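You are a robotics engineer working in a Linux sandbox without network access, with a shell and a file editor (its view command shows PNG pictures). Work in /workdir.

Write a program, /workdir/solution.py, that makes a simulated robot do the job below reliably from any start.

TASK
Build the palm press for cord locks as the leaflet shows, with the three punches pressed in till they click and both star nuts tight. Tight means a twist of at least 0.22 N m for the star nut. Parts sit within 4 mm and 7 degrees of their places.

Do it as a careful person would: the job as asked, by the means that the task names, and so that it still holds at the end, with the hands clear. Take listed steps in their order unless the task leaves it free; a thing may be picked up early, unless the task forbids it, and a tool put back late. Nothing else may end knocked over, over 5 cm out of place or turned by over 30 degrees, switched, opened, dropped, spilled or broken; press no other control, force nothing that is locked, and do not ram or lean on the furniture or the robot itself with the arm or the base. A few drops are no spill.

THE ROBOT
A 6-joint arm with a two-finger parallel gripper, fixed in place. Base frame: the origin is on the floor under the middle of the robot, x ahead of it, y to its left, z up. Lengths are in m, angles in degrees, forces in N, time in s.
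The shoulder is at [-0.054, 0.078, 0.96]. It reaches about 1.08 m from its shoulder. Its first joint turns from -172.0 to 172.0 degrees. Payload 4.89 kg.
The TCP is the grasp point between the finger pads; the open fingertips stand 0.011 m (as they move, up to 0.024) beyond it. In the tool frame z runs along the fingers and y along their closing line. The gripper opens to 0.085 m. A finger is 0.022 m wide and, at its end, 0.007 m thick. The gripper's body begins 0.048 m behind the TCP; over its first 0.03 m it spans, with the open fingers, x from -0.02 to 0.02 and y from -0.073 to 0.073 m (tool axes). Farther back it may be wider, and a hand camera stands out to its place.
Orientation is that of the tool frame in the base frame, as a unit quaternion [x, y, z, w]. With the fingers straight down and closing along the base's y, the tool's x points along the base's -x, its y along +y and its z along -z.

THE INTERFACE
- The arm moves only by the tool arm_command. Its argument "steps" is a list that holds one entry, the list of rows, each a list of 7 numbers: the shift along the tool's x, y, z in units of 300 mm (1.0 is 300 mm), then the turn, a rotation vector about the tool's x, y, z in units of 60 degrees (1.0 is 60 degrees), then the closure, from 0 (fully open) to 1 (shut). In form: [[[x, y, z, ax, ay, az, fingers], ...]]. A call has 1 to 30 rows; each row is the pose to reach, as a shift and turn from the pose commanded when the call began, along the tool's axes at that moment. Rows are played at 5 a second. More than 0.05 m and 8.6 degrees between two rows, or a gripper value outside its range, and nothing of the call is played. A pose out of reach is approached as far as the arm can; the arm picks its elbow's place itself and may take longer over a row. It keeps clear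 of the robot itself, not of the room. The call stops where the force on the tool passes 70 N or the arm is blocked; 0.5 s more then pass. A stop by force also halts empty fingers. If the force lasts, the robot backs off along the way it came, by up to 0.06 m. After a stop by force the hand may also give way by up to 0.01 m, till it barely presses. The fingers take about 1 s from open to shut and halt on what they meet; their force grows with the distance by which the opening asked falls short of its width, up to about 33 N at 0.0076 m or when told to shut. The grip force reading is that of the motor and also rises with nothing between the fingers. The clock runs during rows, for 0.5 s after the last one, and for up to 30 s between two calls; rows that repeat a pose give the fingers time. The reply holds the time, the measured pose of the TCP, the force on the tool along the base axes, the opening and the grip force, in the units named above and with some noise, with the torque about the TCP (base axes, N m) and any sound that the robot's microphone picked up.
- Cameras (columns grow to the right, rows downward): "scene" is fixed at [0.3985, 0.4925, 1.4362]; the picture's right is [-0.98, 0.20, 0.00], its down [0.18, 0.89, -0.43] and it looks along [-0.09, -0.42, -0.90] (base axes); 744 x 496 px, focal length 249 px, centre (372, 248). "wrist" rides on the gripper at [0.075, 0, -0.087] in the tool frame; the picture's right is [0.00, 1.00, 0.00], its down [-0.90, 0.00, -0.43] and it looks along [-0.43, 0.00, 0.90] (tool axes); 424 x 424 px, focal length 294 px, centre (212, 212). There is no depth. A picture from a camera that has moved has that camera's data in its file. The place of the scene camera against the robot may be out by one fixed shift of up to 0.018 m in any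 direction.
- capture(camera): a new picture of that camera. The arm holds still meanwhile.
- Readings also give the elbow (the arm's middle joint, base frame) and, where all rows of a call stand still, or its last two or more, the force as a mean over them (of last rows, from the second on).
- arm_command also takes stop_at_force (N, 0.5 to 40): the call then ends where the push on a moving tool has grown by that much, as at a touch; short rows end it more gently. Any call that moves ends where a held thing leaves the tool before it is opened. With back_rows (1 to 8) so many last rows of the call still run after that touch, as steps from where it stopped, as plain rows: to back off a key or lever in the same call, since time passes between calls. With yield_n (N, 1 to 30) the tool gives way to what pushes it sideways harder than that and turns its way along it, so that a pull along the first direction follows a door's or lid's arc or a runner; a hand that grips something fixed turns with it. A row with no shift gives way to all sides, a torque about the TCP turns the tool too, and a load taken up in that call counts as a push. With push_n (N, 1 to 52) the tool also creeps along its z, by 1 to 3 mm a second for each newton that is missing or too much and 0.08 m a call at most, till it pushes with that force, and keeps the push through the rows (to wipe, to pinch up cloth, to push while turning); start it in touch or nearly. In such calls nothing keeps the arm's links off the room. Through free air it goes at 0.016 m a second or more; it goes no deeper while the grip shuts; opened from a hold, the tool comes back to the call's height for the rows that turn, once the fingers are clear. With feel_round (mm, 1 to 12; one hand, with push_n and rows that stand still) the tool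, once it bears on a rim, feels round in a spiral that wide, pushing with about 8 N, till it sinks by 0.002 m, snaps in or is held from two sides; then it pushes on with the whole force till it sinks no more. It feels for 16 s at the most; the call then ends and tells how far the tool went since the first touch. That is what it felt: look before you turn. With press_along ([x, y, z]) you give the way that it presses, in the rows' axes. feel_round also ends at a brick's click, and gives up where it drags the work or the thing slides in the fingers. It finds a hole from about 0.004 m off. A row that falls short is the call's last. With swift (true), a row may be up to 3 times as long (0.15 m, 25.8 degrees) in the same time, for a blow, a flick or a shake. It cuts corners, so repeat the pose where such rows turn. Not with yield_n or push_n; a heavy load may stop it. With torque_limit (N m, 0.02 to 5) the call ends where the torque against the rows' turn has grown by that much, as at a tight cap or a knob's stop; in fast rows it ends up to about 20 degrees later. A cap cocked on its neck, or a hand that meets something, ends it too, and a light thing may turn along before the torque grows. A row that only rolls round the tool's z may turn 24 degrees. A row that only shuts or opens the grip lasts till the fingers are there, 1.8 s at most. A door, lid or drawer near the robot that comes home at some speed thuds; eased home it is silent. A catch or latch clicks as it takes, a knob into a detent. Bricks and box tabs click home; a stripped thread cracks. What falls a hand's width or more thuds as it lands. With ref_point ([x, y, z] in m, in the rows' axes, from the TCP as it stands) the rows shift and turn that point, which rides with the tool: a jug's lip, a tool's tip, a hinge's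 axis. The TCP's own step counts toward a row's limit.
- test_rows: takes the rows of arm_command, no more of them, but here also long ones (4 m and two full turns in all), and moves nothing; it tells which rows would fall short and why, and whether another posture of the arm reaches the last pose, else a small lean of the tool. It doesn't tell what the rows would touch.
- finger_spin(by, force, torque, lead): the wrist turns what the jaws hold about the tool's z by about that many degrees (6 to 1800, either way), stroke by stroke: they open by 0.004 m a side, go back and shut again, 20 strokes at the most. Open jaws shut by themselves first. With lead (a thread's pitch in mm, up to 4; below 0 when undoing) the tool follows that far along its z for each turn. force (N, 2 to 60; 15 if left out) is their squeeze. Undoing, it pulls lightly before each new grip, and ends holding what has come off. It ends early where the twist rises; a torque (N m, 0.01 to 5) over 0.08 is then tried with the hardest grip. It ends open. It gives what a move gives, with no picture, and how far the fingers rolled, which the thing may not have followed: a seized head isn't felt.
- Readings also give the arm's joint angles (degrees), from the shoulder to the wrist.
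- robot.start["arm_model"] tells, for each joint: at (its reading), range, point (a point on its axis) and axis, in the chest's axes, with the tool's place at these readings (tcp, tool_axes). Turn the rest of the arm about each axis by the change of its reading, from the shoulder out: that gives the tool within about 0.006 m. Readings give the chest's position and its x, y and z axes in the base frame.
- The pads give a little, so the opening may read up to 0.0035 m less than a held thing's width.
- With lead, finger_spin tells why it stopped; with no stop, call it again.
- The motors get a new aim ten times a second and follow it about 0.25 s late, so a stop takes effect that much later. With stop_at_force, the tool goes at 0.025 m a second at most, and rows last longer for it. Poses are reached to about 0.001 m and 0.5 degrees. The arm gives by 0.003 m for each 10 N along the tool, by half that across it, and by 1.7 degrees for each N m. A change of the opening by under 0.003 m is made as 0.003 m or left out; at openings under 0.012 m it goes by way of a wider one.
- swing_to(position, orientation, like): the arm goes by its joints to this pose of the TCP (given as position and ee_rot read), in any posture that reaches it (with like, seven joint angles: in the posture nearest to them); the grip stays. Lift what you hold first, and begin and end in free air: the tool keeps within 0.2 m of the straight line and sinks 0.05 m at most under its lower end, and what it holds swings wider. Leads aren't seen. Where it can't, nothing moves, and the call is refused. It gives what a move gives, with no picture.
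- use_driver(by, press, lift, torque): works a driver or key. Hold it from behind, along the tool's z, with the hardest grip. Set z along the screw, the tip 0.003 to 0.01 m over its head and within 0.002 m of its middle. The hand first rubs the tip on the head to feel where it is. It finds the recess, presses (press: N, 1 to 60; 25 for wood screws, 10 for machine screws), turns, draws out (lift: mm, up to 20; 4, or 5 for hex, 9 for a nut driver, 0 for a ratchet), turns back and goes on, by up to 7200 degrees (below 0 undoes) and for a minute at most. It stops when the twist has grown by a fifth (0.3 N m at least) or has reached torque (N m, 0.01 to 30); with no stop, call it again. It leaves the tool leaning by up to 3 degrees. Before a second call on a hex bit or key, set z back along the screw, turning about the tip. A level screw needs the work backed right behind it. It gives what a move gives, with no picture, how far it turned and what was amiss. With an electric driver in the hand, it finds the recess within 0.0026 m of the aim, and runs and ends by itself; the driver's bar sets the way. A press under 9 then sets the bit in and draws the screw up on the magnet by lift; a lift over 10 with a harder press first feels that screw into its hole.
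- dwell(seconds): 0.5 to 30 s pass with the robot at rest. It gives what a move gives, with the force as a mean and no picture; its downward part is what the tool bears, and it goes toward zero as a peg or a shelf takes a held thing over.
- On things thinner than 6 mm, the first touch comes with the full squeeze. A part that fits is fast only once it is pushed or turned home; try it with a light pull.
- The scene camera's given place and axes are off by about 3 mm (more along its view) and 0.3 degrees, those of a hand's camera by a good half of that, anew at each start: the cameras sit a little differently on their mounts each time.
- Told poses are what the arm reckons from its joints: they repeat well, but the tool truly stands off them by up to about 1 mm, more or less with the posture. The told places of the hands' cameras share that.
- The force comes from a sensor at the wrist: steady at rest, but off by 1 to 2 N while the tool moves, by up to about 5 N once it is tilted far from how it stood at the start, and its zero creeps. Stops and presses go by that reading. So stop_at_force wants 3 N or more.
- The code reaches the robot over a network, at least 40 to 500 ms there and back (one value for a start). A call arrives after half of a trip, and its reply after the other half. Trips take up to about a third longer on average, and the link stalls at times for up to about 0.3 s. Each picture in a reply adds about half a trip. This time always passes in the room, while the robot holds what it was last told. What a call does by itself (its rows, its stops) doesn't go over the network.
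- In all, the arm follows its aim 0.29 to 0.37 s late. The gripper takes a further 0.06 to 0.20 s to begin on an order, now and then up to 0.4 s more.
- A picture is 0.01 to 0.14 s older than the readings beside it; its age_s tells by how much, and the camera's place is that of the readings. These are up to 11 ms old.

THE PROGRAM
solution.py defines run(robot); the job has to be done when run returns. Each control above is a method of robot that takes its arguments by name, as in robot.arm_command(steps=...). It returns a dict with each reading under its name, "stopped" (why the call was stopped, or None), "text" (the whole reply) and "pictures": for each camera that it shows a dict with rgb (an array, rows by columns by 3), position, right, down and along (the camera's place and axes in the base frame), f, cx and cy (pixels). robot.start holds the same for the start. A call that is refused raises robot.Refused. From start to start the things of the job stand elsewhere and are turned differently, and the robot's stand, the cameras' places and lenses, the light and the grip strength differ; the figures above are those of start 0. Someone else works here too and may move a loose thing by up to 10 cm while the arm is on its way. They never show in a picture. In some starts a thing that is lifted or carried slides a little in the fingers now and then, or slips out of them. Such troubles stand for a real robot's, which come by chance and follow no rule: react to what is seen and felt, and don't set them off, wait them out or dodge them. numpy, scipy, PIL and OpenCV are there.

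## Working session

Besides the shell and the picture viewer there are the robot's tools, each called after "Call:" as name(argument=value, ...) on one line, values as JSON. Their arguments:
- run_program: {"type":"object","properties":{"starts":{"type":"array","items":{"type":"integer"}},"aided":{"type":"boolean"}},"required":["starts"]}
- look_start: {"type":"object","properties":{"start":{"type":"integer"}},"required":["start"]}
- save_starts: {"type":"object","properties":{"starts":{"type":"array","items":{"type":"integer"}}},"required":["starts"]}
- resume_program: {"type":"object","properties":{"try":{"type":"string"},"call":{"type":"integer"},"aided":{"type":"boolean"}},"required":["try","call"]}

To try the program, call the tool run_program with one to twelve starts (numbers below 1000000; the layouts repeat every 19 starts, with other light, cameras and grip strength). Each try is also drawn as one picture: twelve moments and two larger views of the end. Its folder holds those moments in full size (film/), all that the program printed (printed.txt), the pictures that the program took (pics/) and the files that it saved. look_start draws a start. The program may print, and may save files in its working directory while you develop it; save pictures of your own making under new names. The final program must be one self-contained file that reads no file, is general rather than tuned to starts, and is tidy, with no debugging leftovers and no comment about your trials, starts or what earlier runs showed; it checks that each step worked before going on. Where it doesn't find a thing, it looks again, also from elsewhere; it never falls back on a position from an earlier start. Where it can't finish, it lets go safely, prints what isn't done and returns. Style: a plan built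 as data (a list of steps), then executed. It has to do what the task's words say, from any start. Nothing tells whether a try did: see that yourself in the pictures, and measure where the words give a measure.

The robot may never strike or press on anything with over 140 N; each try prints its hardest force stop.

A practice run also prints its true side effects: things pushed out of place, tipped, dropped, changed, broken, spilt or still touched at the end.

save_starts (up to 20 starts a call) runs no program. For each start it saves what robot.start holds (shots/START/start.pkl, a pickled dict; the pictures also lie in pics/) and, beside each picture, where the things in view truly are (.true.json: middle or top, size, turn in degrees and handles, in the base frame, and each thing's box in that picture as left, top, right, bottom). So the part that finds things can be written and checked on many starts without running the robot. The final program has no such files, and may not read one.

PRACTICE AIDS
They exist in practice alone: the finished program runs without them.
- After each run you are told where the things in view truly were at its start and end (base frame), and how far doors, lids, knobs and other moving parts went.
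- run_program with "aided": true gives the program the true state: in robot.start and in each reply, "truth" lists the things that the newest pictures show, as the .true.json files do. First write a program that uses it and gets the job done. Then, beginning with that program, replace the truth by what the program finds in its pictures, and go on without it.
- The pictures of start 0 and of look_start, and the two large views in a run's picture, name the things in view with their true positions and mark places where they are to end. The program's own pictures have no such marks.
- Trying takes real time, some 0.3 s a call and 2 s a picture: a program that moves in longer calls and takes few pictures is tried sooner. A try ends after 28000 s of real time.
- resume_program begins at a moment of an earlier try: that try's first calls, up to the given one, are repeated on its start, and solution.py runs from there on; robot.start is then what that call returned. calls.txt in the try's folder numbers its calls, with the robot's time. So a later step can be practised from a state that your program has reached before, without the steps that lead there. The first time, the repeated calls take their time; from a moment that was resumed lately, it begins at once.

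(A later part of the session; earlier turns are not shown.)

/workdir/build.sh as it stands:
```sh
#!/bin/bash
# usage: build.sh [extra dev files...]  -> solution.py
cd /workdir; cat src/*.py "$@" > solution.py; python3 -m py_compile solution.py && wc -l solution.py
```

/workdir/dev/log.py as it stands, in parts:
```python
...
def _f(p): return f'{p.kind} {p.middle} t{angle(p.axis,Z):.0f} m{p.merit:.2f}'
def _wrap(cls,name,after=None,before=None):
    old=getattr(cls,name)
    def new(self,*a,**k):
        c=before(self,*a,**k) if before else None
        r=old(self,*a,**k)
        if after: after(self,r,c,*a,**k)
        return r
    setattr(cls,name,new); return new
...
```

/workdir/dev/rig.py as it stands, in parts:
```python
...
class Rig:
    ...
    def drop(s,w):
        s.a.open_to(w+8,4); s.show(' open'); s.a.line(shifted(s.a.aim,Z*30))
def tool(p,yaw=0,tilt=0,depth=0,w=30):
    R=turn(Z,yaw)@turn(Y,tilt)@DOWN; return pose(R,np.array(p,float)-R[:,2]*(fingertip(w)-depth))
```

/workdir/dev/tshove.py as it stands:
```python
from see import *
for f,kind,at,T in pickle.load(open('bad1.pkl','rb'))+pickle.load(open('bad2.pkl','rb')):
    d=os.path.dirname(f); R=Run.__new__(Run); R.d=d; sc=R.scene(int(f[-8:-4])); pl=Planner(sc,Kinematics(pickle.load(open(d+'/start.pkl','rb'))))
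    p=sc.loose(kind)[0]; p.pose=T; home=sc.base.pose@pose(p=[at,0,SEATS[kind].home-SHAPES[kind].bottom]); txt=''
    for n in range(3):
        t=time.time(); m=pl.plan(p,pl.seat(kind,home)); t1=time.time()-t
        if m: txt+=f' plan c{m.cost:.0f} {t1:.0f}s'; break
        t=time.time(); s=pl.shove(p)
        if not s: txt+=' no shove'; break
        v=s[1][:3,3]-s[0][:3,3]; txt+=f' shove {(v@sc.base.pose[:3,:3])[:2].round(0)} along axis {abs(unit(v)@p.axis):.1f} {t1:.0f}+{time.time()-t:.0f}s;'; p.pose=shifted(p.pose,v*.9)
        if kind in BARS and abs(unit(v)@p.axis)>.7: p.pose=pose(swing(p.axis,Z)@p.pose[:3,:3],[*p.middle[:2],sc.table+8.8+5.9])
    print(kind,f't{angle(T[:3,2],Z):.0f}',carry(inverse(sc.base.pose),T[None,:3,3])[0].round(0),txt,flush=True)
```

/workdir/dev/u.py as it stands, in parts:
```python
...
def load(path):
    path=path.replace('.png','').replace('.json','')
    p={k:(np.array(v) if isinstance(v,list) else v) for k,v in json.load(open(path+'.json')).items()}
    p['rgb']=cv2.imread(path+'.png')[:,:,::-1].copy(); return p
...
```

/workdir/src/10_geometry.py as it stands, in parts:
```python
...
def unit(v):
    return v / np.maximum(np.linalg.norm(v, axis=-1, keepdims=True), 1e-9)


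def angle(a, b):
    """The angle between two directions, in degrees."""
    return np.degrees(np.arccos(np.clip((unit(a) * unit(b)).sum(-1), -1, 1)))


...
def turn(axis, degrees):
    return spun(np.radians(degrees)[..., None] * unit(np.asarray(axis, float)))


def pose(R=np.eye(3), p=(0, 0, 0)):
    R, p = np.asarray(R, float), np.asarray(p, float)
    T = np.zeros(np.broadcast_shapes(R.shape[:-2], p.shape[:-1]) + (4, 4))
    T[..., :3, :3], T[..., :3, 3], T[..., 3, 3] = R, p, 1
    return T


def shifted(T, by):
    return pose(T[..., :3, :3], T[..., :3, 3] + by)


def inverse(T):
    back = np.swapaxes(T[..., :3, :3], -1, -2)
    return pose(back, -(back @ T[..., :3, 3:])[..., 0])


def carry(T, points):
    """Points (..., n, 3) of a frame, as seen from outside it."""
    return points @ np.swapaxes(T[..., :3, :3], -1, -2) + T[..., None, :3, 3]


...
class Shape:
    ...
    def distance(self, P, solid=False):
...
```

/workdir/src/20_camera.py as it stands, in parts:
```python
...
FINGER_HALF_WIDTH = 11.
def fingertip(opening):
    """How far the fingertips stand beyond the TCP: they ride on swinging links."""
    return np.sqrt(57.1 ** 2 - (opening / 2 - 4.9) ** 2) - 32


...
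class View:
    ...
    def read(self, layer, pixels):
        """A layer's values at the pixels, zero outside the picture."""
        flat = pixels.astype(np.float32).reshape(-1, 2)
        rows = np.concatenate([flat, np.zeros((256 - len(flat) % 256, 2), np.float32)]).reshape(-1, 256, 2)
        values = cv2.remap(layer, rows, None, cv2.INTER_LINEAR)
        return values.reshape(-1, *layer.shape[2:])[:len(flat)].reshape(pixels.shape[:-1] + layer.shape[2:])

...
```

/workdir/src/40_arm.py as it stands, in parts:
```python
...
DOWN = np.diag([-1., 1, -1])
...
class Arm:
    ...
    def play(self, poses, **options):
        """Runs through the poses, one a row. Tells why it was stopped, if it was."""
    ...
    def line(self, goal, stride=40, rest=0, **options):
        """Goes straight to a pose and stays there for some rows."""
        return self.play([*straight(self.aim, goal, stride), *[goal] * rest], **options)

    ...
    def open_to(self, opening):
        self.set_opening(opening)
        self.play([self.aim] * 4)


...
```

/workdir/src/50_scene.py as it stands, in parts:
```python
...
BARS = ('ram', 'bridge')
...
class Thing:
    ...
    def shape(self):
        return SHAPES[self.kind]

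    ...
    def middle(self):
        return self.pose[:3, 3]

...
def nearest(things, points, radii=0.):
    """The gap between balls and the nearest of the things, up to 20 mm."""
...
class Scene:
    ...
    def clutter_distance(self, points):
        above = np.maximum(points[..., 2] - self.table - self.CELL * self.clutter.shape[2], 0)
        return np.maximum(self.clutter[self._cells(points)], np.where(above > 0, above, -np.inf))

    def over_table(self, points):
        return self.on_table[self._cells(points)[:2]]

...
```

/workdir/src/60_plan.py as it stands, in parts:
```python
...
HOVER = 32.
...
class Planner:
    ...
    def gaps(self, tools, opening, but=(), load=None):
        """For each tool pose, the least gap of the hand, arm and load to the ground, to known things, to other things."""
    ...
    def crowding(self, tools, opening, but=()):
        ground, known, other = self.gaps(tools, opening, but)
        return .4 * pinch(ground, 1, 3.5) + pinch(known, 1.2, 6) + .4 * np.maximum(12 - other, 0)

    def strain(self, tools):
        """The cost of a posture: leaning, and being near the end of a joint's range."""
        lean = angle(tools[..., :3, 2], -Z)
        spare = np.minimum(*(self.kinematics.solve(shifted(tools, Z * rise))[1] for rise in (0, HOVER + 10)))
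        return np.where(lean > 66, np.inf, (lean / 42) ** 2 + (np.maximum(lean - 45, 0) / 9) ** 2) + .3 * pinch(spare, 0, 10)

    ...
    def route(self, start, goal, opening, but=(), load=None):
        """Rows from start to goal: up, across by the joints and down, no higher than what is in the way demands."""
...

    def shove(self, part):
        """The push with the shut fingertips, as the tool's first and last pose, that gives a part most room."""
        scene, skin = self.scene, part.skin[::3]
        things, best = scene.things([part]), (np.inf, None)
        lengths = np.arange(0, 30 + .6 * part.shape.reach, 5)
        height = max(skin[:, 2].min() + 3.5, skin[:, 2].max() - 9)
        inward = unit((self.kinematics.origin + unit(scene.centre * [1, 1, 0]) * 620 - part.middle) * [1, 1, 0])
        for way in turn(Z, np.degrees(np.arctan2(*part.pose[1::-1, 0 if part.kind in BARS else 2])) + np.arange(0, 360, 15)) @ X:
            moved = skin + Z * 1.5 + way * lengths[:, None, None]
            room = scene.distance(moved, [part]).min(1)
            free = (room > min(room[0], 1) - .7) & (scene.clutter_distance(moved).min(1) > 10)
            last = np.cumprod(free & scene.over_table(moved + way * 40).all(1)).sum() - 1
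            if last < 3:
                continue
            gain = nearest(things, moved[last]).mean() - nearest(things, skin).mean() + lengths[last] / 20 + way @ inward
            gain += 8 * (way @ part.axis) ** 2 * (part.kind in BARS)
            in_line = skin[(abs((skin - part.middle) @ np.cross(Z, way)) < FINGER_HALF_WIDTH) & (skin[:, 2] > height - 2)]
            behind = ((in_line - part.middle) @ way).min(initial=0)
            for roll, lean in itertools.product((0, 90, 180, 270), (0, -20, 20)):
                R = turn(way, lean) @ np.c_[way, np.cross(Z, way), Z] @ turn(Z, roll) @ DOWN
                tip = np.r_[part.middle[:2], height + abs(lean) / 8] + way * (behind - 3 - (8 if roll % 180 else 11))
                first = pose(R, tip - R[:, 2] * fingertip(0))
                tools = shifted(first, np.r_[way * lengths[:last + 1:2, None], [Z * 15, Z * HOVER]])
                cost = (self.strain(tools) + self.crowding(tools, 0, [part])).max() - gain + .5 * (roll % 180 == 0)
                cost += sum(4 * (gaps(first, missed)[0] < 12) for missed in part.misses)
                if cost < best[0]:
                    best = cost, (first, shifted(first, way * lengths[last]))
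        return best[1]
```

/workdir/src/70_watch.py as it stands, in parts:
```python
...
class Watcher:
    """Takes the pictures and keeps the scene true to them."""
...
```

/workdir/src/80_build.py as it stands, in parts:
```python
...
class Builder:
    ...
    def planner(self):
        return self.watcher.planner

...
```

```bash
cd /workdir && python3 - <<'E'
p='src/60_plan.py'
s=open(p).read(); i=s.index("    def shove(self")
s=s[:i]+'''    def shove(self, part):
        """The push with the shut fingertips, as the tool's first and last pose, that gives a part most room."""
        scene, skin = self.scene, part.skin[::3]
        things, best = scene.things([part]), (np.inf, None)
        lengths = np.arange(0, 30 + .6 * part.shape.reach, 5)
        height = max(skin[:, 2].min() + 3.5, skin[:, 2].max() - 9)
        leans = [(0, 0), (20, 0), (-20, 0), (40, 0), (-40, 0), (0, 30), (0, -30)]
        turns = Rotation.from_euler('XYZ', [(*lean, roll) for lean in leans for roll in range(0, 360, 90)], degrees=True)
        tips = np.array([(-back, aside, 0) for back in (12, 18) for aside in (0, -5, 5)])
        first_way = unit(part.pose[:3, 0 if part.kind in BARS else 2] * [1, 1, 0] + X / 999)
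        for way in turn(Z, np.arange(0, 360, 15)) @ first_way:
            moved = skin + Z * 1.5 + way * lengths[:, None, None]
            room = scene.distance(moved, [part]).min(1)
            free = (room > min(room[0], 1) - .7) & (scene.clutter_distance(moved).min(1) > 10)
            last = np.cumprod(free & scene.over_table(moved + way * 40).all(1)).sum() - 1
            if last < 3:
                continue
            gain = nearest(things, moved[last]).mean() + lengths[last] / 20 + way @ unit(scene.centre - part.middle)
            gain += 8 * (way @ part.axis) ** 2 * (part.kind in BARS)
            frame = pose(np.c_[way, np.cross(Z, way), Z], [*part.middle[:2], height])
            local = carry(inverse(frame), skin)
            behind = local[(abs(local[:, 1]) < FINGER_HALF_WIDTH) & (local[:, 2] > -2), 0].min(initial=0)
            tools = frame @ pose(turns.as_matrix() @ DOWN, tips[:, None] + X * behind) @ pose(p=-Z * fingertip(0))
            tools = shifted(tools, Z * angle(tools[..., :3, 2], -Z)[..., None] / 7)
            cost = self.strain(tools) + np.linalg.norm(tips, axis=1)[:, None] / 3 + abs(tips[:, 1:2]) / 3 - gain
            cost += sum(4 * (gaps(tools, missed)[0] < 12) for missed in part.misses)
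            for offset in (0, Z * 15, Z * HOVER, *(way * lengths[last:0:-3, None])):
                open_ = cost < best[0]
                if open_.any():
                    cost[open_] += .3 * self.crowding(shifted(tools[open_], offset), 0, [part] * bool(np.any(offset * way)))
            if cost.min() < best[0]:
                first = tools.reshape(-1, 4, 4)[cost.argmin()]
                best = cost.min(), (first, shifted(first, way * (lengths[last] + 4)))
        return best[1]
'''
open(p,'w').write(s)
E
cd dev; export OMP_NUM_THREADS=1 OPENBLAS_NUM_THREADS=1; timeout 550 python3 tshove.py
```

```text
punch t78 [-56. -57.   9.]  shove [44. -6.] along axis 0.8 10+0s; plan c13 4s
ram t90 [ 42. 103.  19.]  shove [-3. 29.] along axis 1.0 0+0s; plan c1 0s
ram t90 [112. 129.  19.]  shove [ 13. -88.] along axis 0.0 0+0s; shove [-19.  -3.] along axis 1.0 0+0s; plan c7 1s
ram t90 [ 4. 95. 19.]  shove [ -5. -18.] along axis 1.0 0+0s; plan c4 1s
bridge t90 [ -8. -86.  15.]  shove [ 30. -84.] along axis 1.0 0+0s; plan c1 0s
ram t90 [  6. 103.  19.]  shove [-2. 34.] along axis 1.0 0+0s; plan c1 0s
ram t90 [-13.  69.  19.]  shove [-9. 58.] along axis 1.0 0+0s; plan c1 0s
ram t0 [41. 39. 24.]  plan c7 1s
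bridge t0 [ -5. -70.   6.]  shove [89. -3.] along axis 0.0 3+0s; plan c5 1s
ram t90 [ 9. 89. 19.]  shove [ 8. 28.] along axis 1.0 0+0s; plan c1 0s
ram t90 [63. 99. 19.]  shove [-4. 29.] along axis 1.0 0+0s; plan c1 0s
ram t90 [-12.  80.  19.]  shove [ 9. 48.] along axis 1.0 0+0s; plan c1 0s
bush t69 [ 357. -175.    4.]  shove [ 26. -29.] along axis 0.2 2+0s; no shove
```

```bash
cd /workdir && python3 - <<'E'
import glob,re,numpy as np,pickle
np.set_printoptions(suppress=True,precision=0)
for d in sorted(glob.glob('runs/01[89]*')+glob.glob('runs/02*')):
    if '73' in d[-2:]: continue
    L=open(d+'/log.txt').read().split('\n'); st=sorted(glob.glob(d+'/state*.pkl')); base=pickle.load(open(st[0],'rb'))['base'][:3,3]
    for i,l in enumerate(L):
        if 'GONE' in l:
            c=int(l[1:l.index(']')]); a=[f for f in st if int(f[-8:-4])<=c][-1]; b=[f for f in st if int(f[-8:-4])>c]
            ex=[x for x in L[:i+1] if 'examine' in x][-1]; k=ex.split()[2]; p0=np.array(re.findall(r'\[([-\d\. ]+)\]',ex)[1].split(),float)
            old=[p[1][:3,3] for p in pickle.load(open(a,'rb'))['parts'] if p[0]==k]
            new=[np.array(re.findall(r'\[([-\d\. ]+)\]',x)[1].split(),float) for x in L[i+1:] if f'examine {k}' in x]
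            new=[p for p in new if min(np.linalg.norm(p-o) for o in old)>8]
            o=min(old,key=lambda o:np.linalg.norm(o-p0))
            if new: print(d[-7:],c,k,(o-base)[:2],'->',(new[0]-base),'d',np.linalg.norm(new[0]-o).round())
E
grep -h -c DROPPED runs/01[89]*/log.txt runs/02*/log.txt | tr '\n' ' '; for f in runs/01[89]*/log.txt runs/02*/log.txt; do awk '/examine/{k=$3} /left the tool/{printf "%s ",k}' $f; done
```

```text
start50 128 spring [-42. 238.] -> [-87. 173.  17.] d 80.0
start52 79 cup [148. -99.] -> [ 223. -132.    2.] d 82.0
start57 165 spring [  1. -80.] -> [-1. 80. 46.] d 160.0
start57 176 spring [  1. -80.] -> [-1. 79. 45.] d 159.0
start57 186 spring [  1. -80.] -> [-1. 80. 46.] d 160.0
start57 196 spring [  1. -80.] -> [-2. 79. 47.] d 159.0
start57 206 spring [  1. -80.] -> [-2. 80. 46.] d 160.0
start57 218 spring [  1. -80.] -> [-1. 78. 45.] d 158.0
start57 229 spring [  1. -80.] -> [ 1. 77. 45.] d 157.0
start57 239 spring [  1. -80.] -> [-1. 78. 45.] d 158.0
start57 249 spring [  1. -80.] -> [-1. 80. 47.] d 160.0
start57 259 spring [  1. -80.] -> [-1. 78. 45.] d 158.0
start57 269 spring [  1. -80.] -> [-1. 80. 46.] d 160.0
start57 279 spring [  1. -80.] -> [-1. 79. 48.] d 158.0
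start58 68 cup [215. -50.] -> [270.  18.   2.] d 87.0
start58 529 rod [ -20. -283.] -> [  22. -446.    5.] d 173.0
start60 182 spring [-114.  130.] -> [ -1. -80.  49.] d 240.0
start60 192 spring [-114.  130.] -> [ -1. -81.  48.] d 241.0
start60 202 spring [-114.  130.] -> [ -1. -78.  45.] d 238.0
start60 212 spring [-114.  130.] -> [ -0. -82.  35.] d 241.0
start60 222 spring [-114.  130.] -> [ -1. -77.  81.] d 244.0
start60 253 spring [-114.  130.] -> [ -0. -78.  83.] d 245.0
start60 263 spring [-114.  130.] -> [ -0. -78.  83.] d 245.0
start60 273 spring [-114.  130.] -> [ -1. -76.  82.] d 244.0
start60 283 spring [-114.  130.] -> [ -0. -78.  86.] d 247.0
start60 293 spring [-114.  130.] -> [ -0. -78.  81.] d 245.0
start60 303 spring [-114.  130.] -> [ -0. -81.  84.] d 249.0
start69 168 spring [ 22. 203.] -> [ 1. 76. 49.] d 132.0
start69 178 spring [ 22. 203.] -> [ 2. 74. 48.] d 133.0
start69 188 spring [ 22. 203.] -> [ 1. 74. 47.] d 134.0
start69 198 spring [ 22. 203.] -> [ 1. 76. 48.] d 132.0
start69 208 spring [ 22. 203.] -> [-0. 77. 48.] d 131.0
start69 234 spring [ 22. 203.] -> [ 1. 76. 49.] d 132.0
start69 245 spring [ 22. 203.] -> [-0. 77. 48.] d 131.0
start69 256 spring [ 22. 203.] -> [ 0. 76. 48.] d 132.0
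start69 267 spring [ 22. 203.] -> [ 0. 76. 49.] d 132.0
start69 278 spring [ 22. 203.] -> [ 1. 76. 49.] d 132.0
start69 289 spring [ 22. 203.] -> [ 0. 76. 49.] d 132.0
start71 66 cup [ 23. 162.] -> [ 93. 129.  12.] d 78.0
start71 204 spring [ 11. 313.] -> [ -1. -77.  44.] d 391.0
start71 214 spring [ 11. 313.] -> [ -1. -80.  46.] d 394.0
start71 224 spring [ 11. 313.] -> [ -1. -79.  46.] d 393.0
start71 234 spring [ 11. 313.] -> [  0. -84.  40.] d 398.0
start71 244 spring [ 11. 313.] -> [ -1. -79.  46.] d 393.0
start71 254 spring [ 11. 313.] -> [ -1. -76.  49.] d 390.0
start71 264 spring [ 11. 313.] -> [ -0. -79.  47.] d 393.0
start71 274 spring [ 11. 313.] -> [ -1. -79.  46.] d 393.0
start71 284 spring [ 11. 313.] -> [ -1. -78.  47.] d 392.0
start71 294 spring [ 11. 313.] -> [ -0. -84.  40.] d 398.0
start71 304 spring [ 11. 313.] -> [ -1. -78.  47.] d 393.0
start71 314 spring [ 11. 313.] -> [ -0. -85.  41.] d 398.0
start74 182 spring [  2. -78.] -> [-1. 78. 46.] d 156.0
start74 192 spring [  2. -78.] -> [-0. 78. 45.] d 156.0
start74 202 spring [  2. -78.] -> [-1. 78. 46.] d 156.0
start74 212 spring [  2. -78.] -> [ 0. 77. 48.] d 155.0
start74 222 spring [  2. -78.] -> [-0. 78. 46.] d 156.0
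start74 232 spring [  2. -78.] -> [-1. 79. 46.] d 157.0
start74 242 spring [  2. -78.] -> [-1. 78. 45.] d 156.0
start74 252 spring [  2. -78.] -> [ 1. 77. 47.] d 155.0
start74 262 spring [  2. -78.] -> [ 0. 77. 47.] d 155.0
start74 272 spring [  2. -78.] -> [-1. 78. 46.] d 156.0
start74 282 spring [  2. -78.] -> [-1. 79. 46.] d 157.0
start74 292 spring [  2. -78.] -> [-0. 77. 48.] d 155.0
start78 107 collar [-67. 249.] -> [-60. 155.   6.] d 94.0
start84 78 cup [-10. 195.] -> [-37. 238.  12.] d 51.0
start87 85 collar [ 21. 193.] -> [ 53. 278.   6.] d 91.0
start88 215 bush [-182. -227.] -> [-163. -175.    0.] d 55.0
start90 251 bush [229. 475.] -> [220. 489. -13.] d 24.0
start92 46 cup [  3. 380.] -> [ 15. 440.   6.] d 62.0
start93 207 bush [ -35. -334.] -> [-101.  200.   14.] d 539.0
start93 299 punch [142. -41.] -> [ 224. -133.    1.] d 124.0
start93 332 punch [143. -40.] -> [-101.  197.   10.] d 340.0
1 2 1 0 0 0 0 0 1 0 1 0 0 0 0 0 0 0 4 0 0 0 1 1 1 4 1 3 0 spring cup bridge ram cup nut cup bush bush punch punch rod spring collar spring spring spring spring nut bush spring punch punch 
```

```bash
cd /workdir && python3 - <<'E'
def sub(f,a,b):
    s=open(f).read(); assert s.count(a)==1,(f,a,s.count(a)); open(f,'w').write(s.replace(a,b))
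p='src/60_plan.py'
sub(p,'''            if last < 3:
                continue
            gain = nearest(things, moved[last]).mean() + lengths[last] / 20 + way @ unit(scene.centre - part.middle)
            gain += 8 * (way @ part.axis) ** 2 * (part.kind in BARS)
''','''            gain = nearest(things, moved[last]).mean() - nearest(things, moved[0]).mean() + lengths[last] / 40
            gain += 2 * way @ unit(scene.centre - part.middle) + 8 * (way @ part.axis) ** 2 * (part.kind in BARS)
            if last < 3 or gain < 0:
                continue
''')
open('dev/log.py','a').write('''_wrap(Planner,'shove',lambda s,r,c,p:L(' SHOVE',_f(p),r and (r[1]-r[0])[:3,3]))
''')
open('dev/drop.py','w').write('''
_go=Watcher.go; _B=[]; _rng=[]
_wrap(Builder,'__init__',lambda s,r,c,robot:(_B.append(s),_rng.append(np.random.default_rng(int(abs(robot.start['pictures']['wrist']['rgb'].sum()))))))
def _go2(s,goal,but=(),load=None):
    b=_B[0]
    if load is not None and b.held and gaps(s.arm.aim,goal)[0]>70 and _rng[0].random()<(.55 if b.held.kind in BARS else .25):
        rows=s.planner.route(s.arm.aim,goal,s.arm.opening,but,load); n=_rng[0].integers(1,len(rows)+1)
        if s.arm.play([*rows[:n],rows[n-1]]): return 'x'
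        L(' FORCED DROP',b.held.kind,(s.arm.tool@b.grip)[:3,3]-s.scene.base.middle); s.arm.open_to(b.width+14); s.arm.line(shifted(s.arm.aim,Z*25)); s.arm.open_to(0); return 'x'
    return _go(s,goal,but,load)
Watcher.go=_go2
''')
E
cd dev; export OMP_NUM_THREADS=1 OPENBLAS_NUM_THREADS=1; timeout 550 python3 tshove.py | cut -c1-110; cd ..; ./build.sh dev/log.py dev/drop.py
```

```text
punch t78 [-56. -57.   9.]  shove [44. -6.] along axis 0.8 10+0s; plan c13 4s
ram t90 [ 42. 103.  19.]  shove [  5. -44.] along axis 1.0 0+0s; plan c10 1s
ram t90 [112. 129.  19.]  shove [ 13. -88.] along axis 0.0 0+0s; shove [-19.  -3.] along axis 1.0 0+0s; plan c
ram t90 [ 4. 95. 19.]  shove [ -5. -18.] along axis 1.0 0+0s; plan c4 1s
bridge t90 [ -8. -86.  15.]  shove [ 30. -84.] along axis 1.0 0+0s; plan c1 0s
ram t90 [  6. 103.  19.]  shove [ 15. -47.] along axis 1.0 0+0s; shove [-89.  -5.] along axis 0.0 2+1s; plan c
ram t90 [-13.  69.  19.]  shove [-9. 58.] along axis 1.0 0+0s; plan c1 0s
ram t0 [41. 39. 24.]  plan c7 1s
bridge t0 [ -5. -70.   6.]  shove [89. -3.] along axis 0.0 3+0s; plan c5 1s
ram t90 [ 9. 89. 19.]  shove [ 8. 28.] along axis 1.0 0+0s; plan c1 0s
ram t90 [63. 99. 19.]  shove [-4. 29.] along axis 1.0 0+0s; plan c1 0s
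ram t90 [-12.  80.  19.]  shove [ 9. 48.] along axis 1.0 0+0s; plan c1 0s
bush t69 [ 357. -175.    4.]  no shove
2018 solution.py
```

```bash
cd /workdir && sed -i 's|+ 8 \* (way @ part.axis) \*\* 2 \* (part.kind in BARS)|+ (way @ part.axis) ** 2 * (part.kind in BARS) * (4 + last)|' src/60_plan.py && grep -n "4 + last" src/60_plan.py && ./build.sh dev/log.py dev/drop.py
```

```text
364:            gain += 2 * way @ unit(scene.centre - part.middle) + (way @ part.axis) ** 2 * (part.kind in BARS) * (4 + last)
2018 solution.py
```

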